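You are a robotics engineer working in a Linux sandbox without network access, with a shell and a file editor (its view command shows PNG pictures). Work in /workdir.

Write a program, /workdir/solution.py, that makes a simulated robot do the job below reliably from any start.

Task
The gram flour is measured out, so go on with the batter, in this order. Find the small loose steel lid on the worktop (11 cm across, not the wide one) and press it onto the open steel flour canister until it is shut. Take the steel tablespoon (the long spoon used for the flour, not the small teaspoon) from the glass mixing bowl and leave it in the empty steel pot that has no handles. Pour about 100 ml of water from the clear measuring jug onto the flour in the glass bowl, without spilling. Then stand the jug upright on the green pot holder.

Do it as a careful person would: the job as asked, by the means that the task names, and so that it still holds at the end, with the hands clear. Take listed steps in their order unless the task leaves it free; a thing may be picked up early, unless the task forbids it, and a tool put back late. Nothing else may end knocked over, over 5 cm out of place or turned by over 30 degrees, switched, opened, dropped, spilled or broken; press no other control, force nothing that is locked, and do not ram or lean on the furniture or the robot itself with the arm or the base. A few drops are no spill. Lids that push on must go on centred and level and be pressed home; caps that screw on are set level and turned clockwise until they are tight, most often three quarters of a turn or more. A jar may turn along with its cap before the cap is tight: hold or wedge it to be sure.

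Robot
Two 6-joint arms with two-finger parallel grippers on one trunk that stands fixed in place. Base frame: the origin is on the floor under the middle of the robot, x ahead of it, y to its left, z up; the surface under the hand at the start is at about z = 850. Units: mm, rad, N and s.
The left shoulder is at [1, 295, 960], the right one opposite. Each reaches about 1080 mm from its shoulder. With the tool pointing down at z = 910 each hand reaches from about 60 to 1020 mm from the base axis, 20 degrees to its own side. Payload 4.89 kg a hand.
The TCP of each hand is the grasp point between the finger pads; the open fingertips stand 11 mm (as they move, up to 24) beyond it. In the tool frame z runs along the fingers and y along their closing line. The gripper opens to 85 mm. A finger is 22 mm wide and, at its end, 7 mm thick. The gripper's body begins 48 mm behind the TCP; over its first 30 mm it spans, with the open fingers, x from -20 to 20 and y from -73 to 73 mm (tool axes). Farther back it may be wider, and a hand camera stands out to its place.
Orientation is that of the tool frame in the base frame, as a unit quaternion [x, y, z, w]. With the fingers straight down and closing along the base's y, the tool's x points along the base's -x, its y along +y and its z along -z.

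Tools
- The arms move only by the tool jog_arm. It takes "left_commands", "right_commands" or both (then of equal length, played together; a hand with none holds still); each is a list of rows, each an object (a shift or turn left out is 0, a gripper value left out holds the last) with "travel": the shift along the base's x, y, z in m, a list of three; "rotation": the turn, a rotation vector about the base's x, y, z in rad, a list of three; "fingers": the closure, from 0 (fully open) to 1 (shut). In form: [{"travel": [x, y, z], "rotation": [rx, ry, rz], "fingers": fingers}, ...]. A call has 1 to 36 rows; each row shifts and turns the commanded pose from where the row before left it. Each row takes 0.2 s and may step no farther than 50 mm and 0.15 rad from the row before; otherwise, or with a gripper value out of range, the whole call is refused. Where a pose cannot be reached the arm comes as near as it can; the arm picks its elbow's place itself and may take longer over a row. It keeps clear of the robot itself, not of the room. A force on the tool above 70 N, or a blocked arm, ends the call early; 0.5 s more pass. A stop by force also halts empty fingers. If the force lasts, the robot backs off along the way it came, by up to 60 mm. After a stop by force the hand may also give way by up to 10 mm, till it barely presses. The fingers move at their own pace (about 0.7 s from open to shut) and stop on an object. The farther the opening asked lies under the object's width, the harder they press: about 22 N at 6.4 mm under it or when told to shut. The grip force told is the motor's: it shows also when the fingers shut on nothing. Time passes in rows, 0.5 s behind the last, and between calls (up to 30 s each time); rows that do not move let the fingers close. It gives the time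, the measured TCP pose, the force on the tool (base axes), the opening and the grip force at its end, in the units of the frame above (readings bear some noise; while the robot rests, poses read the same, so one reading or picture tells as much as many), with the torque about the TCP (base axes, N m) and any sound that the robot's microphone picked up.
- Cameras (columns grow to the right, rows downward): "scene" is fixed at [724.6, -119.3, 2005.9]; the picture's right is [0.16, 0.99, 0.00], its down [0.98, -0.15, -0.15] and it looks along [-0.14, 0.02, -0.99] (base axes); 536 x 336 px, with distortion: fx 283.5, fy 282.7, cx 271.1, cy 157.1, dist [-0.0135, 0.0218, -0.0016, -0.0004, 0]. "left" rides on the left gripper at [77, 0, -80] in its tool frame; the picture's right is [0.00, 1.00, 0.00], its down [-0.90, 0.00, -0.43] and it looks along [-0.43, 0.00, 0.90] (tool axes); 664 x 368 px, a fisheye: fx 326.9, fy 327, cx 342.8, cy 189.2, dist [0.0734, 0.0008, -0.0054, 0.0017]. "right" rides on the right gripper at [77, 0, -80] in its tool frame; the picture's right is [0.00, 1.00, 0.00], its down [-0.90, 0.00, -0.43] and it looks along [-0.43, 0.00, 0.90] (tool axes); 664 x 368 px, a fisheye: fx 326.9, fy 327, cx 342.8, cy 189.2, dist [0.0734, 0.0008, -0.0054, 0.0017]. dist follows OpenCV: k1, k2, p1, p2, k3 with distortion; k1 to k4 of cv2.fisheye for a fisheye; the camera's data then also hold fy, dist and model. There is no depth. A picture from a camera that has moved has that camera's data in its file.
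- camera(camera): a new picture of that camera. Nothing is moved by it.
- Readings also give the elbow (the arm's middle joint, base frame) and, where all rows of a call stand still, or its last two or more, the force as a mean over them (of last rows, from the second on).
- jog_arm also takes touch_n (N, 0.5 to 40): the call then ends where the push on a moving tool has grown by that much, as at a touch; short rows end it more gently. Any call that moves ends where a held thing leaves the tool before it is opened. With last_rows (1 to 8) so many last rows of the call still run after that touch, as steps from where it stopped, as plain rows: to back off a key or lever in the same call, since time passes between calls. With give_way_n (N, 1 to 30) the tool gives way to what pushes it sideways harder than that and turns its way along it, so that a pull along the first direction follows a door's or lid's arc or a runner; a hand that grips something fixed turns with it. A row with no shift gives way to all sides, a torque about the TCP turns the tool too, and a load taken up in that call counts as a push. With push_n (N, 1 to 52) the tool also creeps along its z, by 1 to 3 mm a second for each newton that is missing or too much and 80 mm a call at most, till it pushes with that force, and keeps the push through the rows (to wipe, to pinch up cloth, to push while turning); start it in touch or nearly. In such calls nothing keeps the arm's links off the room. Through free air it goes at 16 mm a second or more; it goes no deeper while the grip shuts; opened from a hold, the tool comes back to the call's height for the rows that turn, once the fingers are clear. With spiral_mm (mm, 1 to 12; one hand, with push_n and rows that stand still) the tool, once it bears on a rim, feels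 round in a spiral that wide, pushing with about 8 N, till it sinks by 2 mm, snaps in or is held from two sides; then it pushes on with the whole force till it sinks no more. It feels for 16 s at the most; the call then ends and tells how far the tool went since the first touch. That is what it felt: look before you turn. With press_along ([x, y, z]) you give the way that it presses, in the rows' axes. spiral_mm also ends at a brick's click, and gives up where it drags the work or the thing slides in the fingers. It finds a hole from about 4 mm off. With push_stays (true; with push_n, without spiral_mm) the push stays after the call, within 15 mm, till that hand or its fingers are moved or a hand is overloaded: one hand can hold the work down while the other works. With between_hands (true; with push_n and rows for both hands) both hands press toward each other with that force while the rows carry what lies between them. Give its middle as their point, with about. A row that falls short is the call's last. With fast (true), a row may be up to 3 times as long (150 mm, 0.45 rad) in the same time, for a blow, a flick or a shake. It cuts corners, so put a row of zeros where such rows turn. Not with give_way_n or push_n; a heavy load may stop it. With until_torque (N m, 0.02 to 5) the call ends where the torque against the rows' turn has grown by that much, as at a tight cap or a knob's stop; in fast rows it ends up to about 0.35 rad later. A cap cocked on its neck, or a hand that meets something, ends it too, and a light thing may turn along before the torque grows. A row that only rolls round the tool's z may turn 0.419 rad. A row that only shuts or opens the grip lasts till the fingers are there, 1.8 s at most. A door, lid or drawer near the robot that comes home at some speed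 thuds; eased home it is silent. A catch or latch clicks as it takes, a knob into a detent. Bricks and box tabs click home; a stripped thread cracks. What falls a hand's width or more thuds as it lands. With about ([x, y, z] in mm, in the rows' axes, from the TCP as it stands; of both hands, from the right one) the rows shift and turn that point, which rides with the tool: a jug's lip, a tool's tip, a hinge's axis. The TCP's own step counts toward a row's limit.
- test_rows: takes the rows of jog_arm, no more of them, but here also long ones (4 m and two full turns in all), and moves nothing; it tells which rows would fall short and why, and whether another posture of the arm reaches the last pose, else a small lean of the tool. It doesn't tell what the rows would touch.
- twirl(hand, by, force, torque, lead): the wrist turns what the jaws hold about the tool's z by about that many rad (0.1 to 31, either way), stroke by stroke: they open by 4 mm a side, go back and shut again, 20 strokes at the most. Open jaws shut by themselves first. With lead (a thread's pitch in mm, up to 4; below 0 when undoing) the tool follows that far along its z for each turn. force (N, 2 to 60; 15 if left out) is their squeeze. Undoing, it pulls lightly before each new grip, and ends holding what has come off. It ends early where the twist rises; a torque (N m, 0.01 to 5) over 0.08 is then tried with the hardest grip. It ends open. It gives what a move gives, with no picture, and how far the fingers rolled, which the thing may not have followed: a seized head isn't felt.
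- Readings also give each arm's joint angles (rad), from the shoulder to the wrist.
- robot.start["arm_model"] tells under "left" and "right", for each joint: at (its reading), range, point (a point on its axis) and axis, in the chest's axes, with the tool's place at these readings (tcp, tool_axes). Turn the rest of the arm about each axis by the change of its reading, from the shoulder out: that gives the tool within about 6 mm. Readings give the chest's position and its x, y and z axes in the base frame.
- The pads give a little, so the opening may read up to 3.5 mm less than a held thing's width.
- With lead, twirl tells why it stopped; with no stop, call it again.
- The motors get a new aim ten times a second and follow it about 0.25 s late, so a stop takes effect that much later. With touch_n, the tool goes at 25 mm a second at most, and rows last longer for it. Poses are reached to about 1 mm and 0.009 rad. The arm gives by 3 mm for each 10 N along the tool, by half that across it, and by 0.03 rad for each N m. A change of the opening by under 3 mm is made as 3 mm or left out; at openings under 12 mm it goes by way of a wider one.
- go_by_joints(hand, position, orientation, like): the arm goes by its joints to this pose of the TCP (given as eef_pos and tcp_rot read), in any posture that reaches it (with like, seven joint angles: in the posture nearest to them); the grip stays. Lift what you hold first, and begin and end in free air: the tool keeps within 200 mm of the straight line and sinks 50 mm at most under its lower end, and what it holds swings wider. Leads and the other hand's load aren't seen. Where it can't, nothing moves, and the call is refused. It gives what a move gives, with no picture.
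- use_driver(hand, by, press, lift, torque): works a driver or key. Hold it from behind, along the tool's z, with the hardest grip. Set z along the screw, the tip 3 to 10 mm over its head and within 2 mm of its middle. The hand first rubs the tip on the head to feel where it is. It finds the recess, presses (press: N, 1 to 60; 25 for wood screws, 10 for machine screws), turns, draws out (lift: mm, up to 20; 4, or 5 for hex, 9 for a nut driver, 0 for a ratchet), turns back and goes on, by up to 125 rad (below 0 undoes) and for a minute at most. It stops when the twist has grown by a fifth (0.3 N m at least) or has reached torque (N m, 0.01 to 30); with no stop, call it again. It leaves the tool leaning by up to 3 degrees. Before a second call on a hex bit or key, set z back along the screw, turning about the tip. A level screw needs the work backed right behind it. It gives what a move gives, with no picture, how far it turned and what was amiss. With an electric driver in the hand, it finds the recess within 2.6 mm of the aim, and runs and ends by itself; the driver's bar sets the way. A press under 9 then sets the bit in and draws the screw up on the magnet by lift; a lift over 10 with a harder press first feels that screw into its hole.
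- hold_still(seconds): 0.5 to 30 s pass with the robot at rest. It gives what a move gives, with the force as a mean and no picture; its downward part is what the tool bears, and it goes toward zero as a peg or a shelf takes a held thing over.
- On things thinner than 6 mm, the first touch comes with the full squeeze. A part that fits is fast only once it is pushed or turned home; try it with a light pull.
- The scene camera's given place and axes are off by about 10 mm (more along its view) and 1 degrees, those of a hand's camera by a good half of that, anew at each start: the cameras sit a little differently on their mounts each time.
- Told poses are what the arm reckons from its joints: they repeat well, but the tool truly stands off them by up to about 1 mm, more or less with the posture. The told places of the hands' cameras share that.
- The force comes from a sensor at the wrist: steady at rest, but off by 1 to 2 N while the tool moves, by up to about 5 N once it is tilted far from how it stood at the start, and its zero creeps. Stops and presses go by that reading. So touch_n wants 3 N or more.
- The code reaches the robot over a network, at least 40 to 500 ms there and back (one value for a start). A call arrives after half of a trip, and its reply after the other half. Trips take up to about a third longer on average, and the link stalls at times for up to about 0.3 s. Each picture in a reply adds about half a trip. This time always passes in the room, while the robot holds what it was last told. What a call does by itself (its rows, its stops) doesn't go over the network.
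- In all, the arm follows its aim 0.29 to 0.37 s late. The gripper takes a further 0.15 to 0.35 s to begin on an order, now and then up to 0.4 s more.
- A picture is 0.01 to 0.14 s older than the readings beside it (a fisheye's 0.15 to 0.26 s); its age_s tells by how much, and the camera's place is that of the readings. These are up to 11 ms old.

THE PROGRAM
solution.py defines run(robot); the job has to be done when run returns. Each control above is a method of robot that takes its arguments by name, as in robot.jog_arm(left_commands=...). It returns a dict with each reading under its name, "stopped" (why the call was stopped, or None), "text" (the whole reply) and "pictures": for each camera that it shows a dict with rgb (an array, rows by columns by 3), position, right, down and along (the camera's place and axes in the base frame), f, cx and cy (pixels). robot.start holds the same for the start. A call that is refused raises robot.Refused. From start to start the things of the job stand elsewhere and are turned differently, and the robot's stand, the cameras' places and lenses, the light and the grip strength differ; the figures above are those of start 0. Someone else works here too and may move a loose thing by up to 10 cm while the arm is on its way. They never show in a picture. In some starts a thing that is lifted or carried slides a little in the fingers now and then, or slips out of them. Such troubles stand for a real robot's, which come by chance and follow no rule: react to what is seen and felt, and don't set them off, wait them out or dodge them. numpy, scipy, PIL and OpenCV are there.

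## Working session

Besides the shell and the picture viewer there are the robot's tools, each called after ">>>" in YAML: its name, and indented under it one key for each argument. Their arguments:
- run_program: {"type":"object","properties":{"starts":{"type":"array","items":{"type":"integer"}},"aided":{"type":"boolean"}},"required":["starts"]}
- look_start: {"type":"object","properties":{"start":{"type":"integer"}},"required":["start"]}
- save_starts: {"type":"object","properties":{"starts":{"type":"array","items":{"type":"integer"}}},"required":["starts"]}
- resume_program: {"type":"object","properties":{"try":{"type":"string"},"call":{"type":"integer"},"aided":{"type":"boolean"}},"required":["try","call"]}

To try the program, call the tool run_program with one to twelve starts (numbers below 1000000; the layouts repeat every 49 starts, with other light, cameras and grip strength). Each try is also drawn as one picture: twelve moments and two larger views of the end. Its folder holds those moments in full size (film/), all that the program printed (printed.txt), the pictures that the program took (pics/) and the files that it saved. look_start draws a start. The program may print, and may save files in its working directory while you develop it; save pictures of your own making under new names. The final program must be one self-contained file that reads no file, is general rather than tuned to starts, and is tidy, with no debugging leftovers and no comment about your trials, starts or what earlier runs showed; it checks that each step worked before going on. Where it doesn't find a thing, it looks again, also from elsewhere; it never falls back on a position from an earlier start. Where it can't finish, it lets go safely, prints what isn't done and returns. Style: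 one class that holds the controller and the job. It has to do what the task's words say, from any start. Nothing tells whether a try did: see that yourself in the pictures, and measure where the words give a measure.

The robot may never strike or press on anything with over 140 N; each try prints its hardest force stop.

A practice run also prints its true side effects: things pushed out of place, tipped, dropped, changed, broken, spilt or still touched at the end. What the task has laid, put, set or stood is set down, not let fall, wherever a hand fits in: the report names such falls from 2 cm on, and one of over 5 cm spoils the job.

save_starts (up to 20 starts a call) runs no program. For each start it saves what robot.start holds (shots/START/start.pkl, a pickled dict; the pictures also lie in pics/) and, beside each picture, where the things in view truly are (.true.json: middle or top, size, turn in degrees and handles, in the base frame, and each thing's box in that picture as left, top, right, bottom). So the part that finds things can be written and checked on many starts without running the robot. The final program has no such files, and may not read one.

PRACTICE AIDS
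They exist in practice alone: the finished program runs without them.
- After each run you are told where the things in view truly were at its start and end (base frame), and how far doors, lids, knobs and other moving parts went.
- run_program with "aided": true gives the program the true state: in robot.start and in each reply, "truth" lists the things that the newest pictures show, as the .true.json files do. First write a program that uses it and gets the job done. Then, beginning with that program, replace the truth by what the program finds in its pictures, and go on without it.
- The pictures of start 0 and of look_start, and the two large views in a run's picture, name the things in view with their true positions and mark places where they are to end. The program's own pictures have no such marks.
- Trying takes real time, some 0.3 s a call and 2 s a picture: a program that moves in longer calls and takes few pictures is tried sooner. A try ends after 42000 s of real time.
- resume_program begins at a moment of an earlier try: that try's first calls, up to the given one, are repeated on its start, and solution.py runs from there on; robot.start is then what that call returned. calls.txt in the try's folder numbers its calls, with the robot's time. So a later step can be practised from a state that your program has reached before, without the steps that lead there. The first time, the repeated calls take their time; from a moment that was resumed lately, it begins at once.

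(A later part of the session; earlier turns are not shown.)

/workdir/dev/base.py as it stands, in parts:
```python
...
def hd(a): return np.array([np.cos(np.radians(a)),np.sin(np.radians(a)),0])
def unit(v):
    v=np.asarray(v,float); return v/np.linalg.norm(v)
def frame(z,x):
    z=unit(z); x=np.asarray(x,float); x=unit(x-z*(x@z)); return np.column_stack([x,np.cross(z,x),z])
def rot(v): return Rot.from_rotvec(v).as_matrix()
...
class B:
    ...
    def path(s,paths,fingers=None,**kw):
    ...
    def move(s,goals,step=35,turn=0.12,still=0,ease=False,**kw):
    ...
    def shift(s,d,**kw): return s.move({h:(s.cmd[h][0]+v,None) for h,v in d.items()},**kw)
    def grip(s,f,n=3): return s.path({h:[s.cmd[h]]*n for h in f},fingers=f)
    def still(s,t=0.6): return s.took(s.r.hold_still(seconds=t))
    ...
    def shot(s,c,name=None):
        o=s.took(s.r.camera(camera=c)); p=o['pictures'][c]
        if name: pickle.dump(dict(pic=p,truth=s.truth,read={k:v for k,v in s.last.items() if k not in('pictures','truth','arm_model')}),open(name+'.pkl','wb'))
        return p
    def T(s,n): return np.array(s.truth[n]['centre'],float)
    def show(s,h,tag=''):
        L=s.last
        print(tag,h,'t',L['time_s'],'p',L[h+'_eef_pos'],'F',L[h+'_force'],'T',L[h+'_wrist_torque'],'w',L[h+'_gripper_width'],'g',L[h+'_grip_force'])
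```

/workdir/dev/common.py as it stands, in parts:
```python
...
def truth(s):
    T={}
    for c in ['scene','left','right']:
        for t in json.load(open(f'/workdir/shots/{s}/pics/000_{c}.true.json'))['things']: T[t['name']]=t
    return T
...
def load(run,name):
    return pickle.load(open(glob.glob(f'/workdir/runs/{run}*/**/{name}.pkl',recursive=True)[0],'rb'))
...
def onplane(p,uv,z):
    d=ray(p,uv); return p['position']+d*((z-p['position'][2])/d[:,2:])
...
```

>>> run_program:
  starts: [3]
  aided: true

```text
start 3: the program ran to its end; ended at 279 s after 171 calls; force stops 0; side effects: none; picture: runs/009_start3/film.png
truly, at the start (base frame, mm): gram flour canister middle [419.0, 155.0, 912.0], turned 129.0 degrees; steel tablespoon middle [918.0, -117.0, 905.0], turned -152.0 degrees; small steel pot middle [441.0, -63.0, 894.0], turned -150.0 degrees; measuring jug middle [860.0, -293.0, 922.0], turned 84.0 degrees; glass mixing bowl middle [952.0, -81.0, 890.0], turned -90.0 degrees; pot holder middle [429.0, -364.0, 856.0], turned 48.0 degrees; gram flour canister lid middle [490.0, 310.0, 859.0], turned -90.0 degrees; ladle middle [650.0, -50.0, 894.0], turned -86.0 degrees; spice box lid middle [695.0, 360.0, 857.0], turned -90.0 degrees; teaspoon middle [500.0, 500.0, 857.0], turned -90.0 degrees; chopped onion bowl middle [750.0, 150.0, 868.0], turned -90.0 degrees
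truly, at the end (base frame, mm): gram flour canister middle [418.0, 157.0, 912.0], turned 128.0 degrees; steel tablespoon middle [918.0, -117.0, 905.0], turned -152.0 degrees; small steel pot middle [441.0, -63.0, 894.0], turned -150.0 degrees; measuring jug middle [860.0, -293.0, 922.0], turned 84.0 degrees; glass mixing bowl middle [952.0, -81.0, 890.0], turned -90.0 degrees; pot holder middle [429.0, -364.0, 856.0], turned 48.0 degrees; gram flour canister lid middle [418.0, 157.0, 970.0], turned -95.0 degrees; ladle middle [650.0, -50.0, 894.0], turned -86.0 degrees; chopped coriander bowl middle [755.0, -40.0, 868.0], turned -90.0 degrees; chopped onion bowl middle [750.0, 150.0, 868.0], turned -90.0 degrees; teaspoon middle [500.0, 500.0, 857.0], turned -90.0 degrees; chopped green chilli bowl middle [745.0, 55.0, 868.0], turned -90.0 degrees; spice box lid middle [695.0, 360.0, 857.0], turned -90.0 degrees
truly, parts that move: kitchen scale tare button slides from 0 (shut) to 2 (open) mm: -0 at the start, -0 to -0 on the way, -0 at the end; top brown cabinet drawer slides from 0 (shut) to 575 (open) mm: 0 at the start, 0 to 0 on the way, 0 at the end; second brown cabinet drawer slides from 0 (shut) to 575 (open) mm: 0 at the start, 0 to 0 on the way, 0 at the end
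54, -0.705]
   touch z 974.6 976.3 F a-0.1 t-0.6 z-0.2 sq 5.4 [0.17 0.09 0.09] 57.1
     [417.0, 160.0, 984.0] 1 [417.0, 157.0, 912.0] 0
   spiral z 973.5 975.7 F a0.2 t0.4 z-0.1 sq 5.6 [0.18 0.18 0.15] 57.1
     [417.0, 160.0, 983.0] 2 [416.0, 158.0, 912.0] 0
   down z 962.4 963.8 F a0.4 t0.3 z1.7 sq 6.8 [0.16 0.17 0.08] 57.6
     [417.0, 159.0, 972.0] 1 [417.0, 160.0, 912.0] 0
    up [417.0, 160.0, 996.0] 2 [417.0, 160.0, 912.0] 0
short right 4.5 [0.749, 0.895, 0.0, 0.948, 1.852, 1.407, -1.517]
    back [491.0, 314.0, 859.0] 0 [417.0, 160.0, 912.0] 0
   grip z 850.8 850.2 F a0.7 t-0.4 z-0.2 sq 7.2 [0.12 0.11 0.01] 57.1
     [495.0, 309.0, 859.0] 0 [417.0, 160.0, 912.0] 0
  rel 60.32876218368206 -0.7552836452164229 sep 131.49320549062338
off 0 0
   above z 980.6 980.5 F a0.0 t0.0 z0.0 sq 7.7 [0.08 0.2  0.02] 57.6
     [416.0, 161.0, 989.0] 0 [417.0, 160.0, 912.0] 0
   touch z 974.0 975.6 F a0.5 t0.1 z-0.4 sq 6.7 [0.14 0.19 0.05] 57.1
     [416.0, 161.0, 983.0] 1 [417.0, 160.0, 912.0] 0
   spiral z 973.6 975.3 F a0.1 t0.7 z-0.9 sq 7.8 [0.16 0.11 0.01] 57.6
     [416.0, 161.0, 983.0] 1 [417.0, 161.0, 913.0] 0
   down z 962.9 963.0 F a-0.1 t-0.2 z1.6 sq 8.5 [ 0.05  0.21 -0.02] 58.0
     [416.0, 161.0, 971.0] 0 [416.0, 161.0, 912.0] 0
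    released [419.0, 157.0, 971.0] 0 [418.0, 158.0, 912.0] 0
    above [419.0, 157.0, 971.0] 0 [418.0, 158.0, 912.0] 0
 left t 264.4 p [418.7, 156.8, 1004.3] F [0.4, 0.2, 1.9] T [-0.03, 0.03, 0.0] w 0.0 g 16.9
    touch [419.0, 157.0, 971.0] 0 [418.0, 158.0, 912.0] 0
8 left t 266.4 p [418.8, 156.8, 1004.0] F [-1.2, 1.0, 8.5] T [0.0, 0.04, 0.01] w 0.0 g 17.5
    8 [419.0, 157.0, 971.0] 0 [418.0, 158.0, 912.0] 0
15 left t 268.4 p [418.8, 156.8, 1003.8] F [-2.3, 1.4, 15.9] T [0.07, 0.12, 0.0] w 0.0 g 16.9
    15 [419.0, 157.0, 971.0] 0 [418.0, 158.0, 912.0] 0
25 left t 270.4 p [418.7, 156.8, 1003.3] F [-3.9, 2.6, 26.1] T [0.05, 0.18, 0.0] w 0.0 g 17.1
    25 [419.0, 157.0, 971.0] 0 [418.0, 158.0, 912.0] 0
TEXT ['heard: snap']
35 left t 272.3 p [418.2, 157.0, 1002.5] F [-8.1, 4.9, 36.2] T [0.18, 0.31, 0.0] w 0.0 g 17.0
    35 [418.0, 158.0, 970.0] 0 [418.0, 158.0, 912.0] 0
48 left t 274.3 p [418.2, 157.0, 1002.4] F [-10.1, 6.1, 47.9] T [0.19, 0.39, -0.01] w 0.0 g 16.7
    48 [418.0, 157.0, 970.0] 0 [418.0, 157.0, 912.0] 0
short left 20.7 [0.326, -0.12, 0.0, 2.005, 1.894, 1.571, -0.552]
    after [418.0, 157.0, 970.0] 0 [418.0, 157.0, 912.0] 0
 left t 277.9 p [418.9, 157.6, 1003.0] F [0.7, 0.2, 1.8] T [-0.07, 0.05, 0.0] w 0.0 g 17.1
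```

```bash
cd /workdir; head -n -22 runs/009_start3/printed.txt | sed 's/\.0//g' | cut -c1-150
```

```text
   grip z 849.1 851.4 F a0.5 t-0.7 z0 sq 10.9 [0.1  0.19 04] 58
     [492, 307, 859] 0 [419, 155, 912] 0
  rel 59.65429821247065 0.46336246893557126 sep 130.36879019263137
STOP stopped in row 2 (left hand): the held thing left the tool; the commanded pose is now the measured one
off 0 1.5
   above z 983.6 986.1 F a0 t0 z0 sq 2.2 [08 0.   07] 57.6
     [420, 159, 993] 1 [419, 155, 912] 0
   touch z 973.5 976 F a0.3 t0.3 z0 sq 0.7 [04 03 04] 57.6
     [420, 159, 984] 1 [419, 155, 912] 0
   spiral z 972.9 975.2 F a1 t1.2 z0.1 sq 1.9 [07 0.1  06] 57.6
     [420, 158, 984] 3 [418, 155, 912] 0
   down z 970.5 974.5 F a0.5 t0.8 z-0.4 sq 2.6 [07 0.13 07] 57.6
     [420, 159, 983] 3 [418, 155, 912] 0
    up [420, 158, 1008] 3 [418, 155, 912] 0
    back [489, 311, 859] 0 [418, 155, 912] 0
   grip z 850.5 850.7 F a0.2 t0.4 z0.2 sq 7.3 [ 07  0.18 -03] 58
     [492, 307, 859] 0 [418, 155, 912] 0
  rel 60.4846214165583 -0.1028206964390495 sep 1310892745806553
off -1.5 -1
   above z 980.6 980.6 F a0 t0 z0 sq 7.5 [0.12 0.13 0.22] 57.6
     [416, 158, 989] 2 [418, 155, 912] 0
   touch z 974.5 976.1 F a0.6 t0.2 z0.6 sq 8.5 [0.12 0.14 0.28] 57.6
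     [416, 158, 984] 1 [418, 155, 912] 0
   spiral z 974.1 975 F a1.2 t0 z-0.1 sq 6.6 [0.19 0.19 0.15] 58
     [415, 157, 983] 1 [416, 157, 912] 0
   down z 962.4 962.9 F a0.7 t0.2 z0.3 sq 8.2 [0.18 0.23 0.13] 58
     [415, 157, 971] 0 [416, 157, 912] 0
    up [415, 157, 996] 1 [416, 157, 912] 0
    back [491, 310, 859] 0 [416, 157, 912] 0
   grip z 850.9 851 F a0.3 t-0.7 z0.7 sq 10.6 [0.15 0.18 05] 58
     [494, 307, 859] 0 [416, 157, 912] 0
  rel 60.319086844591276 0.1666200307787518 sep 130.67255762562658
off 2 0
   above z 981.8 981.6 F a0 t0 z0 sq 11.7 [0.21 0.18 0.  ] 58.5
     [416, 157, 990] 0 [416, 157, 912] 0
   free z 971.4 972 F a-0.6 t-0 z-0.1 sq 11.4 [0.14 0.16 01] 58.5
     [416, 157, 980] 0 [416, 157, 912] 0
short right 4.6 [0.649, 0.396, 0, 1.492, 1.88, 1.407, -1.614]
   down z 963.2 963.3 F a-0.9 t-0.9 z1.2 sq 6.8 [0.18 08 02] 58.5
     [417, 156, 971] 0 [417, 156, 913] 0
    up [417, 156, 996] 1 [417, 156, 912] 0
    back [490, 312, 859] 0 [417, 156, 912] 0
   grip z 849.9 850.3 F a0.4 t0 z0 sq 7.7 [03 0.1  04] 57.6
     [494, 310, 859] 0 [417, 156, 912] 0
  rel 60.563876205122625 0.6139210133069097 sep 131.31269489106063
off 1 -2
   above z 980.8 981.3 F a0 t0 z0 sq 7.8 [0.13 0.14 01] 58
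     [415, 156, 990] 0 [417, 156, 912] 0
   touch z 974 975.2 F a0.1 t0.2 z0 sq 8.4 [0.14 0.15 04] 57.6
     [415, 156, 984] 1 [417, 156, 912] 0
   spiral z 973.1 974.3 F a0.6 t0.5 z-0.3 sq 7.1 [ 07  0.16 -02] 58.5
     [415, 156, 983] 2 [416, 156, 912] 0
   down z 971.2 974 F a0.2 t0.5 z-0.1 sq 8.8 [0.12 0.2  0.28] 57.1
     [417, 157, 982] 3 [417, 157, 912] 0
    up [416, 157, 1007] 3 [417, 157, 912] 0
    back [493, 312, 859] 0 [417, 157, 912] 0
   grip z 850.4 851 F a1.1 t0.4 z0.6 sq 10.4 [0.12 0.18 04] 57.6
     [495, 310, 859] 0 [417, 157, 912] 0
  rel 606197180071667 -0.13979774646881912 sep 130.8873949309666
off -2 1.5
   above z 980.7 981.5 F a0 t0 z0 sq 11.6 [0.13 0.13 05] 58
     [416, 161, 989] 0 [417, 157, 912] 0
short left 4.4 [0.154, -0.367, 0, 2.281, 24, 1.454, -0.705]
   touch z 974.6 976.3 F a-0.1 t-0.6 z-0.2 sq 5.4 [0.17 09 09] 57.1
     [417, 160, 984] 1 [417, 157, 912] 0
   spiral z 973.5 975.7 F a0.2 t0.4 z-0.1 sq 5.6 [0.18 0.18 0.15] 57.1
     [417, 160, 983] 2 [416, 158, 912] 0
   down z 962.4 963.8 F a0.4 t0.3 z1.7 sq 6.8 [0.16 0.17 08] 57.6
     [417, 159, 972] 1 [417, 160, 912] 0
    up [417, 160, 996] 2 [417, 160, 912] 0
short right 4.5 [0.749, 0.895, 0, 0.948, 1.852, 1.407, -1.517]
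    back [491, 314, 859] 0 [417, 160, 912] 0
   grip z 850.8 850.2 F a0.7 t-0.4 z-0.2 sq 7.2 [0.12 0.11 01] 57.1
     [495, 309, 859] 0 [417, 160, 912] 0
  rel 60.32876218368206 -0.7552836452164229 sep 131.49320549062338
off 0 0
   above z 980.6 980.5 F a0 t0 z0 sq 7.7 [08 0.2  02] 57.6
     [416, 161, 989] 0 [417, 160, 912] 0
   touch z 974 975.6 F a0.5 t0.1 z-0.4 sq 6.7 [0.14 0.19 05] 57.1
     [416, 161, 983] 1 [417, 160, 912] 0
```

```bash
cd /workdir
cd dev; python3 -c "
from common import *
p=load('004','r0')['pic']
print(onplane(p,[(320/1.4,366/1.4),(590/1.4,369/1.4),(605/1.4,376/1.4)],850))
p=load('004','r2')['pic']
print(onplane(p,[(310/1.4,(884-515)/1.4),(410/1.4,(887-515)/1.4)],850))
p=load('004','r0')['pic']; print('stove edge',onplane(p,[(250/1.4,100/1.4),(275/1.4,300/1.4)],942), onplane(p,[(297/1.4,100/1.4)],850))
p=load('004','l4')['pic']; print('front edge',onplane(p,[((1258-930)/1.4,(600-515)/1.4),((1300-930)/1.4,(1000-515)/1.4)],850))
"
cat > kin.py <<'E'
import numpy as np
Z=np.array([0,0,1.])
def ik(hand,p,R,flip=1):
    """closed form; returns elbow, wrist1, wrist2, stretch, q"""
    s=1 if hand=='right' else -1
    base=np.array([60,-420*s,960.]); z=R[:,2]; W=p-241.8*z; d=W-base
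    r=np.hypot(d[0],d[1]); 
    if r<140: return None
    az=np.arctan2(d[1],d[0])-s*np.arcsin(133.6/r)
    e=np.array([np.cos(az),np.sin(az),0]); n=np.array([-e[1],e[0],0])
    l=np.cross(z,n)*flip; sn=np.linalg.norm(l); l=l/max(sn,1e-9)
    W1=W-99.8*l-s*133.6*n
    a,h=(W1-base)@e,W1[2]-960; D=np.hypot(a,h)
    c=np.clip((425**2+D*D-392.2**2)/(2*425*D),-1,1); up=np.arctan2(h,a)+np.arccos(c)
    E=base+425*(np.cos(up)*e+np.sin(up)*Z)
    return dict(elbow=E,w1=W1,w2=W,D=D,sn=sn,l=l,n=n,e=e,az=az)
if __name__=='__main__':
    print(ik('right',np.array([575.2,-350.5,1161.4]),np.diag([-1,1,-1.])))
    print(ik('left',np.array([366.6,127.4,1262.2]),np.diag([-1,1,-1.])))
E
python3 kin.py
```

```text
[[1031.97 -453.42  850.  ]
 [1033.76 -184.96  850.  ]
 [1043.35 -168.18  850.  ]]
[[1030.2  -289.32  850.  ]
 [1029.99 -198.77  850.  ]]
stove edge [[ 769.25 -428.55  942.  ]
 [ 903.1  -435.11  942.  ]] [[ 778.34 -435.63  850.  ]]
front edge [[ 333.98  220.65  850.  ]
 [ 321.83 -112.57  850.  ]]
{'elbow': array([  70.74984525, -421.3596809 , 1384.8618506 ]), 'w1': array([ 459.42419334, -470.52067569, 1403.2       ]), 'w2': array([ 575.2, -350.5, 1403.2]), 'D': np.float64(598.7639475628177), 'sn': np.float64(1.0), 'l': array([ 0.99209564, -0.12548399,  0.        ]), 'n': array([0.12548399, 0.99209564, 0.        ]), 'e': array([ 0.99209564, -0.12548399,  0.        ]), 'az': np.float64(-0.1258156643253601)}
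{'elbow': array([  -2.78498403,  449.66049727, 1379.28904193]), 'w1': array([ 333.42963493,  290.82804803, 1504.        ]), 'w2': array([ 366.6,  127.4, 1504. ]), 'D': np.float64(622.4027301004368), 'sn': np.float64(0.9999999999999999), 'l': array([ 0.90418173, -0.42714799,  0.        ]), 'n': array([0.42714799, 0.90418173, 0.        ]), 'e': array([ 0.90418173, -0.42714799,  0.        ]), 'az': np.float64(-0.44133617250780505)}
```

```bash
cd /workdir; cat > dev/e4.py <<'E'
def run(robot):
    b=B(robot); h='right'
    def jug(tag=''):
        b.shot('scene'); t=b.truth['measuring jug']; print('   ',tag,t['centre'],'yaw',t['yaw'],'tilt',t['tilt'])
        u=-hd(t['yaw']); return np.array(t['centre'])*[1,1,0]+u*13+Z*850,u,np.cross(Z,u)
    def weigh(tag):
        b.still(1); b.show(h,tag)
    b.move({'left':(np.array([400,350,1200.]),None)})
    for kind,par in (('H',40),('H',85),('R',(90,0)),('R',(145,0)),('R',(135,35))):
        print('==',kind,par)
        c,u,w=jug()
        if kind=='H':
            a=np.radians(par); back=-u*np.cos(a)+Z*np.sin(a); p=c-u*92+Z*(112 if par<60 else 118); R=frame(-back,-u*np.sin(a)-Z*np.cos(a)) if par>60 else frame(-back,u*np.sin(a)+Z*np.cos(a)); f=0.4
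        else:
            al,ph=np.radians(par); n=u*np.cos(al)-w*np.sin(al); t=np.cross(Z,n); up=unit(Z+0.1*n); back=up*np.cos(ph)+t*np.sin(ph); p=c+n*56+Z*122
            R=frame(-back,-t); f=0.6
        if kind=='H' and par<60: b.move({h:(np.array([600,-300,1150.]),frame(-Z,hd(-90)))})
        b.move({h:(p+back*40+Z*120,R)},fingers={h:f}); b.move({h:(p+back*60,R)}); b.move({h:(p,R)},step=8,touch_n=5); weigh('empty')
        b.grip({h:1}); weigh('gripped'); b.shot(h,'g%s%s'%(kind,np.sum(par)))
        b.move({h:(p+Z*70,R)},step=6,ease=True); weigh('lifted'); jug('lifted')
        Q=rot(w*np.radians(40)); m=c+Z*140
        b.move({h:(m+Q@(p+Z*70-m),Q@R)},turn=0.06,ease=True); weigh('tilted'); jug('tilt40'); b.shot(h,'t%s%s'%(kind,np.sum(par)))
        b.move({h:(p+Z*70,R)},turn=0.06,ease=True); weigh('back'); jug('back')
        b.move({h:(p+Z*1,R)},step=6,ease=True); b.grip({h:f}); b.move({h:(p+back*60,R)},step=10);b.move({h:(p+back*40+Z*120,R)})
        b.move({h:(np.array([500,-350,1150.]),frame(-Z,hd(-90)))})
E
cat dev/base.py dev/e4.py > solution.py
```

```text
(no output)
```

>>> run_program:
  starts: [10]
  aided: true

```text
start 10: the program ran to its end; ended at 238 s after 117 calls; force stops 0; side effects: spilled 348 ml or g; something was spilt; picture: runs/010_start10/film.png
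truly, at the start (base frame, mm): gram flour canister middle [498.0, 166.0, 912.0], turned -96.0 degrees; steel tablespoon middle [918.0, -117.0, 905.0], turned -152.0 degrees; small steel pot middle [493.0, -42.0, 894.0], turned 5.0 degrees; measuring jug middle [750.0, -306.0, 922.0], turned 162.0 degrees; glass mixing bowl middle [952.0, -81.0, 890.0], turned -90.0 degrees; pot holder middle [455.0, -289.0, 856.0], turned 27.0 degrees; ladle middle [650.0, -50.0, 894.0], turned -86.0 degrees; steel kadai pan middle [795.0, -590.0, 1036.0], turned -65.0 degrees; big burner knob middle [606.0, -590.0, 906.0], turned to 0.0 degrees (shut 0.0, open 170.0); gram flour canister lid middle [490.0, 310.0, 859.0], turned -90.0 degrees; big burner pan support middle [795.0, -590.0, 964.0], turned -90.0 degrees; skimmer middle [981.0, -470.0, 1237.0], turned -175.0 degrees; chopped coriander bowl middle [755.0, -40.0, 868.0], turned -90.0 degrees
truly, at the end (base frame, mm): gram flour canister middle [498.0, 166.0, 912.0], turned -96.0 degrees; steel tablespoon middle [918.0, -117.0, 905.0], turned -152.0 degrees; small steel pot middle [493.0, -42.0, 894.0], turned 5.0 degrees; measuring jug middle [743.0, -310.0, 922.0], turned 164.0 degrees; glass mixing bowl middle [952.0, -81.0, 890.0], turned -90.0 degrees; pot holder middle [455.0, -289.0, 856.0], turned 27.0 degrees; gram flour canister lid middle [490.0, 310.0, 859.0], turned -90.0 degrees; big burner knob middle [606.0, -590.0, 906.0], turned to 0.0 degrees (shut 0.0, open 170.0); teaspoon middle [500.0, 500.0, 857.0], turned -90.0 degrees; ladle middle [650.0, -50.0, 894.0], turned -86.0 degrees; steel kadai pan middle [783.0, -584.0, 1036.0], turned -53.0 degrees; big burner pan support middle [795.0, -591.0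, 964.0], turned -90.0 degrees
truly, parts that move: big burner knob turns from 0 (shut) to 170 (open) degrees: 0 at the start, 0 to 0 on the way, 0 at the end
9 g 37.4
    tilt40 [703.0, -290.0, 986.0] yaw 160.0 tilt 77
back right t 83.0 p [672.6, -278.9, 1038.4] F [0.4, -0.8, -2.7] T [0.15, 0.12, 0.0] w 21.9 g 38.0
    back [719.0, -296.0, 948.0] yaw 160.0 tilt 37
== R (90, 0)
     [747.0, -305.0, 922.0] yaw 161.0 tilt 0
empty right t 106.5 p [741.0, -362.2, 972.8] F [0.1, -0.1, 0.0] T [0.01, -0.04, 0.02] w 34.3 g 0.1
gripped right t 110.0 p [741.0, -362.2, 972.5] F [0.3, -0.1, 0.1] T [-0.06, 0.04, 0.02] w 5.3 g 35.9
lifted right t 116.1 p [740.7, -362.1, 1043.2] F [0.0, 0.1, -3.3] T [-0.13, -0.05, -0.01] w 5.3 g 36.2
    lifted [746.0, -304.0, 994.0] yaw 163.0 tilt 1
short right 4.3 [-0.19, 1.161, 0.0, 0.019, 0.527, 1.381, 0.113]
tilted right t 122.2 p [768.5, -372.7, 1029.6] F [-1.5, 0.3, -1.2] T [-0.23, -0.32, -0.02] w 5.3 g 36.4
    tilt40 [748.0, -306.0, 1000.0] yaw 163.0 tilt 38
back right t 128.3 p [740.7, -362.6, 1042.6] F [0.2, -0.6, -2.2] T [-0.03, 0.01, 0.0] w 5.3 g 35.9
    back [746.0, -304.0, 994.0] yaw 163.0 tilt 2
== R (145, 0)
     [747.0, -304.0, 922.0] yaw 162.0 tilt 0
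empty right t 153.5 p [705.1, -324.5, 971.0] F [-0.3, -0.3, 0.4] T [0.05, -0.07, -0.02] w 34.0 g 0.0
gripped right t 156.9 p [705.1, -324.6, 970.8] F [0.0, -0.2, 0.5] T [0.01, 0.04, -0.02] w 3.2 g 33.4
lifted right t 163.1 p [704.6, -324.9, 1040.5] F [-0.4, -1.1, -2.6] T [0.11, 0.03, 0.02] w 3.2 g 33.5
    lifted [745.0, -304.0, 993.0] yaw 163.0 tilt 1
tilted right t 169.2 p [747.1, -338.3, 1059.0] F [-2.1, 0.4, -1.6] T [-0.18, -0.32, -0.03] w 3.2 g 33.9
    tilt40 [752.0, -306.0, 1002.0] yaw 164.0 tilt 39
back right t 175.4 p [705.4, -324.7, 1041.0] F [0.1, -0.3, -2.3] T [0.02, 0.1, 0.0] w 3.2 g 33.7
    back [746.0, -304.0, 994.0] yaw 163.0 tilt 1
== R (135, 35)
     [746.0, -304.0, 922.0] yaw 164.0 tilt 0
empty right t 201.8 p [708.2, -334.8, 971.8] F [-1.7, 0.3, 2.8] T [-0.28, -0.37, -0.13] w 34.0 g 0.0
gripped right t 205.2 p [708.2, -334.8, 972.1] F [-1.3, 0.5, 3.4] T [-0.28, -0.26, -0.11] w 10.4 g 37.9
lifted right t 211.4 p [708.2, -334.6, 1040.8] F [-0.9, 0.4, -1.7] T [-0.15, -0.06, -0.08] w 10.4 g 37.7
    lifted [744.0, -307.0, 993.0] yaw 162.0 tilt 2
short right 8.4 [-0.257, 1.189, 0.0, 0.021, 0.239, 1.082, 0.675]
tilted right t 216.7 p [742.6, -343.0, 1053.9] F [-1.6, 5.0, 5.1] T [-0.98, -0.64, 0.13] w 10.4 g 38.1
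    tilt40 [749.0, -308.0, 999.0] yaw 162.0 tilt 32
back right t 222.3 p [708.8, -336.7, 1039.5] F [-0.5, 0.9, -1.5] T [-0.24, -0.05, -0.03] w 10.4 g 38.2
    back [744.0, -308.0, 992.0] yaw 162.0 tilt 3
```

```bash
cd /workdir; head -n -18 runs/010_start10/printed.txt | cut -c1-150
```

```text
== H 40
     [750.0, -306.0, 922.0] yaw 162.0 tilt 0
empty right t 14.8 p [674.9, -281.1, 961.9] F [-0.7, -1.6, -0.1] T [0.16, -0.14, 0.18] w 51.2 g 0.0
gripped right t 18.2 p [674.9, -281.0, 961.9] F [0.0, -2.0, -0.2] T [0.05, -0.13, 0.23] w 21.6 g 37.4
lifted right t 24.3 p [675.1, -281.6, 1031.6] F [0.0, -1.5, -7.3] T [0.24, 0.13, 0.12] w 21.6 g 37.3
    lifted [736.0, -302.0, 968.0] yaw 162.0 tilt 19
tilted right t 30.5 p [721.5, -296.2, 1081.8] F [0.1, -0.4, -5.8] T [0.04, 0.01, -0.01] w 21.6 g 37.6
    tilt40 [729.0, -300.0, 992.0] yaw 161.0 tilt 59
back right t 36.9 p [674.7, -281.7, 1031.9] F [0.2, -2.0, -5.3] T [0.3, 0.26, 0.17] w 21.6 g 37.9
    back [735.0, -302.0, 968.0] yaw 162.0 tilt 19
== H 85
     [748.0, -305.0, 922.0] yaw 161.0 tilt 0
empty right t 61.0 p [672.2, -278.6, 968.7] F [-0.9, -0.5, -0.3] T [0.09, -0.14, 0.0] w 51.2 g 0.1
gripped right t 64.5 p [672.1, -278.5, 968.7] F [-1.0, -0.1, -0.3] T [0.19, -0.22, 0.03] w 21.9 g 38.2
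lifted right t 70.6 p [672.6, -279.2, 1037.7] F [-0.1, 0.2, -6.0] T [0.05, 0.16, 0.01] w 21.9 g 38.3
    lifted [718.0, -296.0, 947.0] yaw 160.0 tilt 38
tilted right t 76.8 p [722.6, -295.6, 1086.9] F [-1.4, 0.1, -2.8] T [-0.04, -0.22, -0.01] w 21.9 g 37.4
    tilt40 [703.0, -290.0, 986.0] yaw 160.0 tilt 77
back right t 83.0 p [672.6, -278.9, 1038.4] F [0.4, -0.8, -2.7] T [0.15, 0.12, 0.0] w 21.9 g 38.0
    back [719.0, -296.0, 948.0] yaw 160.0 tilt 37
== R (90, 0)
     [747.0, -305.0, 922.0] yaw 161.0 tilt 0
empty right t 106.5 p [741.0, -362.2, 972.8] F [0.1, -0.1, 0.0] T [0.01, -0.04, 0.02] w 34.3 g 0.1
gripped right t 110.0 p [741.0, -362.2, 972.5] F [0.3, -0.1, 0.1] T [-0.06, 0.04, 0.02] w 5.3 g 35.9
lifted right t 116.1 p [740.7, -362.1, 1043.2] F [0.0, 0.1, -3.3] T [-0.13, -0.05, -0.01] w 5.3 g 36.2
    lifted [746.0, -304.0, 994.0] yaw 163.0 tilt 1
short right 4.3 [-0.19, 1.161, 0.0, 0.019, 0.527, 1.381, 0.113]
tilted right t 122.2 p [768.5, -372.7, 1029.6] F [-1.5, 0.3, -1.2] T [-0.23, -0.32, -0.02] w 5.3 g 36.4
    tilt40 [748.0, -306.0, 1000.0] yaw 163.0 tilt 38
back right t 128.3 p [740.7, -362.6, 1042.6] F [0.2, -0.6, -2.2] T [-0.03, 0.01, 0.0] w 5.3 g 35.9
    back [746.0, -304.0, 994.0] yaw 163.0 tilt 2
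== R (145, 0)
     [747.0, -304.0, 922.0] yaw 162.0 tilt 0
empty right t 153.5 p [705.1, -324.5, 971.0] F [-0.3, -0.3, 0.4] T [0.05, -0.07, -0.02] w 34.0 g 0.0
```

```bash
cd /workdir/dev
cat > reach.py <<'E'
import numpy as np
from kin import *
from scipy.spatial.transform import Rotation as Rot
g=np.mgrid[-75:75:1.5,-60:60:1.5,3:145:1.5].reshape(3,-1).T
ins=g[np.hypot(g[:,0],g[:,1])<45+13*g[:,2]/145]
for th in range(40,90,5):
    t=np.radians(th); hgt=lambda u,v:-u*np.sin(t)+v*np.cos(t)
    print(th,[round((hgt(ins[:,0],ins[:,2])<hgt(L,145)).sum()*1.5**3/1000) for L in (58,72)],end='; ')
print()
def hd(a): return np.array([np.cos(np.radians(a)),np.sin(np.radians(a)),0])
def frame(z,y):
    y=y-z*(y@z); y/=np.linalg.norm(y); return np.column_stack([np.cross(y,z),y,z])
pts=np.array([(r*np.cos(a),r*np.sin(a),v) for r,v in((47,0),(60,145)) for a in np.linspace(0,6.28,24)]+[(-100,0,140),(-100,0,35)])
for bowl in ((1002,-31),(952,-81),(902,-131)):
  print(bowl)
  for ph in (0,15,25,35,45,60):
    out=[]
    for d in (-130,-115,-100,-90,-75,-60,30,45,60,75,90,105,120):
        u=hd(d); w=np.cross(Z,u); sg=-np.sign(w[0]); D=0; wall=-1e9; sn=1
        for th in (30,45,60,70,78):
            Q=Rot.from_rotvec(w*np.radians(th)).as_matrix()@np.column_stack([u,w,Z])
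            lip=np.r_[bowl,0]-u*28+[-12,0,965+max(0,75-th)*1.5]
            o=lip-Q@[73.5,0,145]; p=o+Q@[-76,0,118]
            z=-Q@[0,sg*np.sin(np.radians(ph)),np.cos(np.radians(ph))]
            k=ik('right',p,frame(z,Q[:,0])); D=max(D,k['D']); sn=min(sn,k['sn']); wall=max(wall,(o+pts@Q.T)[:,0].max()-bowl[0])
        out.append('%d:%d/%d/%.1f'%(d,D,wall,sn))
    print('  ',ph,' '.join(out))
E
python3 reach.py
```

```text
40 [739, 634]; 45 [662, 538]; 50 [573, 434]; 55 [471, 318]; 60 [360, 213]; 65 [258, 125]; 70 [167, 56]; 75 [91, 13]; 80 [32, 0]; 85 [0, 0]; 
(1002, -31)
   0 -130:997/149/0.8 -115:989/111/0.6 -100:980/67/0.3 -90:974/47/0.2 -75:965/34/0.3 -60:1021/18/0.4 30:1166/-17/1.0 45:1156/0/0.9 60:1135/18/0.8 75:1104/34/0.6 90:1058/47/0.4 105:982/82/0.3 120:961/125/0.2
   15 -130:976/149/0.9 -115:955/111/0.8 -100:933/67/0.6 -90:919/47/0.4 -75:900/34/0.2 -60:921/18/0.2 30:1152/-17/0.9 45:1127/0/0.8 60:1091/18/0.6 75:1041/34/0.4 90:962/47/0.2 105:892/82/0.2 120:901/125/0.4
   25 -130:968/149/1.0 -115:938/111/0.9 -100:908/67/0.7 -90:889/47/0.6 -75:863/34/0.3 -60:844/18/0.2 30:1135/-17/0.8 45:1100/0/0.7 60:1054/18/0.5 75:985/34/0.3 90:886/47/0.2 105:877/82/0.3 120:864/125/0.6
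   35 -130:964/149/0.9 -115:926/111/1.0 -100:888/67/0.9 -90:864/47/0.7 -75:831/34/0.5 -60:825/18/0.3 30:1114/-17/0.8 45:1069/0/0.6 60:1009/18/0.4 75:907/34/0.2 90:867/47/0.3 105:854/82/0.5 120:833/125/0.7
   45 -130:965/149/0.9 -115:921/111/0.9 -100:875/67/0.9 -90:846/47/0.9 -75:806/34/0.7 -60:813/18/0.4 30:1087/-17/0.6 45:1032/0/0.4 60:949/18/0.2 75:855/34/0.2 90:851/47/0.4 105:827/82/0.7 120:807/125/0.9
   60 -130:978/149/0.7 -115:926/111/0.8 -100:870/67/0.9 -90:834/47/1.0 -75:784/34/0.9 -60:782/18/0.6 30:1039/-17/0.5 45:960/0/0.2 60:844/18/0.1 75:841/34/0.4 90:811/47/0.6 105:787/82/0.9 120:783/125/1.0
(952, -81)
   0 -130:934/149/0.7 -115:926/111/0.5 -100:917/67/0.3 -90:911/47/0.2 -75:903/34/0.3 -60:967/18/0.5 30:1102/-17/1.0 45:1091/0/0.9 60:1069/18/0.8 75:1037/34/0.6 90:989/47/0.4 105:908/82/0.2 120:901/125/0.2
   15 -130:912/149/0.9 -115:890/111/0.8 -100:869/67/0.5 -90:855/47/0.4 -75:837/34/0.2 -60:875/18/0.3 30:1086/-17/0.9 45:1060/0/0.8 60:1024/18/0.6 75:972/34/0.4 90:888/47/0.2 105:828/82/0.2 120:841/125/0.5
   25 -130:902/149/1.0 -115:872/111/0.9 -100:842/67/0.7 -90:823/47/0.5 -75:798/34/0.3 -60:792/18/0.2 30:1069/-17/0.8 45:1033/0/0.7 60:985/18/0.5 75:914/34/0.3 90:818/47/0.2 105:812/82/0.4 120:805/125/0.6
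   35 -130:897/149/0.9 -115:859/111/1.0 -100:821/67/0.8 -90:797/47/0.7 -75:765/34/0.5 -60:756/18/0.2 30:1047/-17/0.7 45:1001/0/0.6 60:939/18/0.3 75:832/34/0.2 90:802/47/0.3 105:787/82/0.5 120:773/125/0.8
   45 -130:897/149/0.9 -115:853/111/1.0 -100:807/67/0.9 -90:778/47/0.8 -75:739/34/0.6 -60:747/18/0.4 30:1020/-17/0.6 45:963/0/0.4 60:875/18/0.2 75:791/34/0.2 90:784/47/0.4 105:759/82/0.7 120:748/125/0.9
   60 -130:910/149/0.7 -115:857/111/0.8 -100:801/67/1.0 -90:765/47/1.0 -75:716/34/0.8 -60:718/18/0.6 30:971/-17/0.4 45:888/0/0.2 60:782/18/0.1 75:774/34/0.4 90:743/47/0.7 105:719/82/0.9 120:724/125/1.0
(902, -131)
   0 -130:872/149/0.7 -115:864/111/0.5 -100:855/67/0.3 -90:850/47/0.2 -75:850/34/0.3 -60:914/18/0.5 30:1039/-17/1.0 45:1027/0/0.9 60:1004/18/0.7 75:970/34/0.6 90:920/47/0.4 105:835/82/0.2 120:841/125/0.3
   15 -130:848/149/0.9 -115:827/111/0.7 -100:805/67/0.5 -90:792/47/0.3 -75:775/34/0.2 -60:830/18/0.3 30:1022/-17/0.9 45:995/0/0.8 60:957/18/0.6 75:903/34/0.4 90:814/47/0.2 105:766/82/0.3 120:782/125/0.5
   25 -130:837/149/1.0 -115:807/111/0.8 -100:777/67/0.6 -90:759/47/0.5 -75:735/34/0.3 -60:750/18/0.2 30:1004/-17/0.8 45:967/0/0.7 60:917/18/0.5 75:841/34/0.3 90:752/47/0.2 105:747/82/0.4 120:747/125/0.6
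   35 -130:831/149/1.0 -115:793/111/0.9 -100:755/67/0.8 -90:731/47/0.6 -75:700/34/0.4 -60:688/18/0.2 30:980/-17/0.7 45:933/0/0.5 60:869/18/0.3 75:757/34/0.2 90:738/47/0.3 105:721/82/0.6 120:715/125/0.8
   45 -130:830/149/0.9 -115:785/111/1.0 -100:740/67/0.9 -90:711/47/0.8 -75:673/34/0.6 -60:680/18/0.3 30:952/-17/0.6 45:894/0/0.4 60:799/18/0.2 75:729/34/0.2 90:717/47/0.5 105:692/82/0.7 120:690/125/0.9
   60 -130:841/149/0.7 -115:788/111/0.9 -100:732/67/1.0 -90:696/47/0.9 -75:647/34/0.8 -60:654/18/0.5 30:902/-17/0.4 45:813/0/0.2 60:721/18/0.2 75:706/34/0.4 90:675/47/0.7 105:653/82/0.9 120:666/125/1.0
```

```bash
cd /workdir
cat > dev/e4.py <<'E'
def run(robot):
    b=B(robot); h='right'
    def jug(tag=''):
        b.shot('scene'); t=b.truth['measuring jug']; print('   ',tag,t['centre'],'yaw',t['yaw'],'tilt',t['tilt'])
        u=-hd(t['yaw']); return np.array(t['centre'])*[1,1,0]+u*13+Z*850,u,np.cross(Z,u)
    def weigh(tag):
        b.still(1.5); b.show(h,tag)
    b.move({'left':(np.array([400,350,1200.]),None)})
    c,u,w=jug()
    n=-w; t=np.cross(Z,n); back=unit(Z+0.09*n); p=c+n*56+Z*118; R=frame(-back,t)
    b.move({h:(p+Z*120,R)},fingers={h:0.55}); b.move({h:(p+back*60,R)}); b.move({h:(p,R)},step=8,touch_n=5); weigh('empty')
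    b.grip({h:1}); weigh('gripped'); b.move({h:(p+Z*70,R)},step=6,ease=True); weigh('lifted'); jug('lifted'); b.shot(h,'rim')
    b.shift({h:np.array([-80,0,0.])},step=8,ease=True); weigh('moved');jug('moved')
    b.shift({h:-Z*75},step=4,touch_n=4); b.grip({h:0.55}); b.shift({h:back*80},step=10)
    c,u,w=jug()
    ph=np.radians(45); back=Z*np.cos(ph)-w*np.sin(ph); p=c-u*76+Z*118+w*0; R=frame(-back,Z)
    b.move({h:(p+back*60+Z*80,frame(-Z,w))},fingers={h:0.15});b.move({h:(p+back*40+Z*60,R)}); b.move({h:(p+Z*50,R)});b.shot(h,'pre'); b.move({h:(p,R)},step=5,touch_n=5); weigh('empty')
    b.grip({h:1}); weigh('gripped'); jug('gripped'); b.shot(h,'gripped')
    b.move({h:(p+Z*130,R)},step=8,ease=True); weigh('lifted'); jug('lifted'); b.shot(h,'lifted')
    J=np.column_stack([u,w,Z]); pj=J.T@(p-c); Rj=J.T@R
    bowl=b.T('glass mixing bowl')*[1,1,0]; d=hd(-72); wd=np.cross(Z,d)
    def pose(th):
        Q=rot(wd*np.radians(th))@np.column_stack([d,wd,Z]); lip=bowl-d*28+Z*np.interp(th,[0,30,50,60,75],[1130,1075,1015,995,975])
        return lip+Q@(pj-[73.5,0,145]),Q@Rj
    b.move({h:pose(0)},step=12,turn=0.05,ease=True); weigh('over'); b.shot(h,'over0'); jug()
    for top in (52,55,58,61,64):
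        b.path({h:[pose(t) for t in np.r_[np.linspace(0,top-6,16)[1:],np.linspace(top-6,top,9)[1:]]]}); weigh('tilt%d'%top); b.shot(h,'tilt%d'%top); jug(); b.still(2); 
        b.path({h:[pose(t) for t in np.linspace(top,0,18)[1:]]}); weigh('back'); b.shot(h,'over%d'%top)
    jug()
E
cat dev/base.py dev/e4.py > solution.py
```

```text
(no output)
```

>>> run_program:
  starts: [3]
  aided: true

```text
start 3: the program crashed; ended at 113 s after 60 calls; force stops 0; side effects: spilled 3 ml or g; water jug was dropped, not set down; something was spilt; picture: runs/011_start3/film.png
truly, at the start (base frame, mm): gram flour canister middle [419.0, 155.0, 912.0], turned 129.0 degrees; steel tablespoon middle [918.0, -117.0, 905.0], turned -152.0 degrees; small steel pot middle [441.0, -63.0, 894.0], turned -150.0 degrees; measuring jug middle [860.0, -293.0, 922.0], turned 84.0 degrees; glass mixing bowl middle [952.0, -81.0, 890.0], turned -90.0 degrees; pot holder middle [429.0, -364.0, 856.0], turned 48.0 degrees; gram flour canister lid middle [490.0, 310.0, 859.0], turned -90.0 degrees; ladle middle [650.0, -50.0, 894.0], turned -86.0 degrees; spice box lid middle [695.0, 360.0, 857.0], turned -90.0 degrees; teaspoon middle [500.0, 500.0, 857.0], turned -90.0 degrees; chopped onion bowl middle [750.0, 150.0, 868.0], turned -90.0 degrees
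truly, at the end (base frame, mm): gram flour canister middle [419.0, 155.0, 912.0], turned 129.0 degrees; steel tablespoon middle [920.0, -116.0, 904.0], turned -154.0 degrees; small steel pot middle [441.0, -63.0, 894.0], turned -150.0 degrees; measuring jug middle [911.0, 100.0, 941.0], turned 111.0 degrees; glass mixing bowl middle [953.0, -83.0, 890.0], turned -89.0 degrees; pot holder middle [429.0, -364.0, 856.0], turned 48.0 degrees; soup spoon middle [938.0, 152.0, 870.0], turned 104.0 degrees; used soup spoon middle [984.0, 85.0, 869.0], turned 24.0 degrees; small steel plate middle [955.0, 129.0, 860.0], turned -89.0 degrees; soup spoon middle [987.0, 153.0, 869.0], turned 117.0 degrees; chopped green chilli bowl middle [745.0, 55.0, 868.0], turned -90.0 degrees; chopped onion bowl middle [750.0, 150.0, 868.0], turned -90.0 degrees; chopped coriander bowl middle [755.0, -40.0, 868.0], turned -90.0 degrees; split urad dal cup middle [934.0, 299.0, 868.0], turned -90.0 degrees; gram flour canister lid middle [490.0, 310.0, 859.0], turned -90.0 degrees; coriander powder cup middle [872.0, 313.0, 868.0], turned -90.0 degrees
truly, parts that move: big burner knob turns from 0 (shut) to 170 (open) degrees: 0 at the start, 0 to 0 on the way, 0 at the end
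37.1] F [0.6, -0.8, -5.5] T [0.11, 0.39, 0.0] w 5.3 g 25.5
    lifted [860.0, -292.0, 991.0] yaw 85.0 tilt 1
moved right t 27.9 p [722.9, -300.8, 1037.2] F [0.2, -0.6, -5.5] T [0.1, 0.32, -0.02] w 5.3 g 25.3
    moved [781.0, -292.0, 990.0] yaw 85.0 tilt 1
     [780.0, -292.0, 922.0] yaw 85.0 tilt 0
empty right t 48.2 p [785.4, -229.8, 980.6] F [-0.5, -3.5, -1.3] T [0.3, -0.21, 0.37] w 72.8 g 0.1
gripped right t 52.2 p [785.0, -229.3, 984.5] F [-1.2, -3.0, 5.2] T [0.32, 0.03, 0.3] w 50.3 g 23.3
    gripped [778.0, -291.0, 923.0] yaw 81.0 tilt 1
lifted right t 60.0 p [785.9, -230.1, 1098.5] F [-0.9, -3.4, -7.2] T [0.71, -0.25, 0.37] w 48.5 g 24.2
    lifted [789.0, -292.0, 1033.0] yaw 86.0 tilt 6
over right t 72.6 p [897.7, 87.3, 1103.3] F [-0.7, -3.1, -7.4] T [0.7, -0.09, 0.27] w 48.5 g 24.9
     [925.0, 32.0, 1038.0] yaw 109.0 tilt 6
tilt52 right t 80.2 p [908.7, 53.3, 1112.6] F [-1.2, -0.7, -7.8] T [0.17, -0.18, -0.12] w 46.1 g 24.2
     [916.0, 63.0, 1022.0] yaw 112.0 tilt 47
back right t 89.1 p [897.8, 88.1, 1103.6] F [-0.8, -2.4, -6.8] T [0.64, -0.01, 0.19] w 44.4 g 26.9
tilt55 right t 96.6 p [910.4, 48.2, 1112.7] F [-1.4, -1.3, -8.2] T [0.24, -0.24, -0.1] w 39.6 g 25.7
     [915.0, 62.0, 1018.0] yaw 112.0 tilt 43
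back right t 105.7 p [897.3, 87.6, 1103.3] F [-0.9, -2.9, -7.2] T [0.73, -0.13, 0.25] w 38.8 g 24.3
STOP stopped in row 10 (right hand): the held thing left the tool; the commanded pose is now the measured one
TEXT ['heard: thud']
tilt58 right t 110.2 p [899.4, 80.9, 1127.5] F [-0.8, -1.7, -1.7] T [0.24, -0.2, 0.03] w 0.0 g 21.6
     [911.0, 100.0, 941.0] yaw 111.0 tilt 7
Traceback (most recent call last):
  File "solution.py", line 102, in run
    b.path({h:[pose(t) for t in np.linspace(top,0,18)[1:]]}); weigh('back'); b.shot(h,'over%d'%top)
    ~~~~~~^^^^^^^^^^^^^^^^^^^^^^^^^^^^^^^^^^^^^^^^^^^^^^^^^^
  File "solution.py", line 37, in path
    o=s.took(s.r.jog_arm(**{h+'_commands':rows[h] for h in rows},**kw))
             ~~~~~~~~~~~^^^^^^^^^^^^^^^^^^^^^^^^^^^^^^^^^^^^^^^^^^^^^^
Refused: row 1 steps farther than a row can; nothing moved
```

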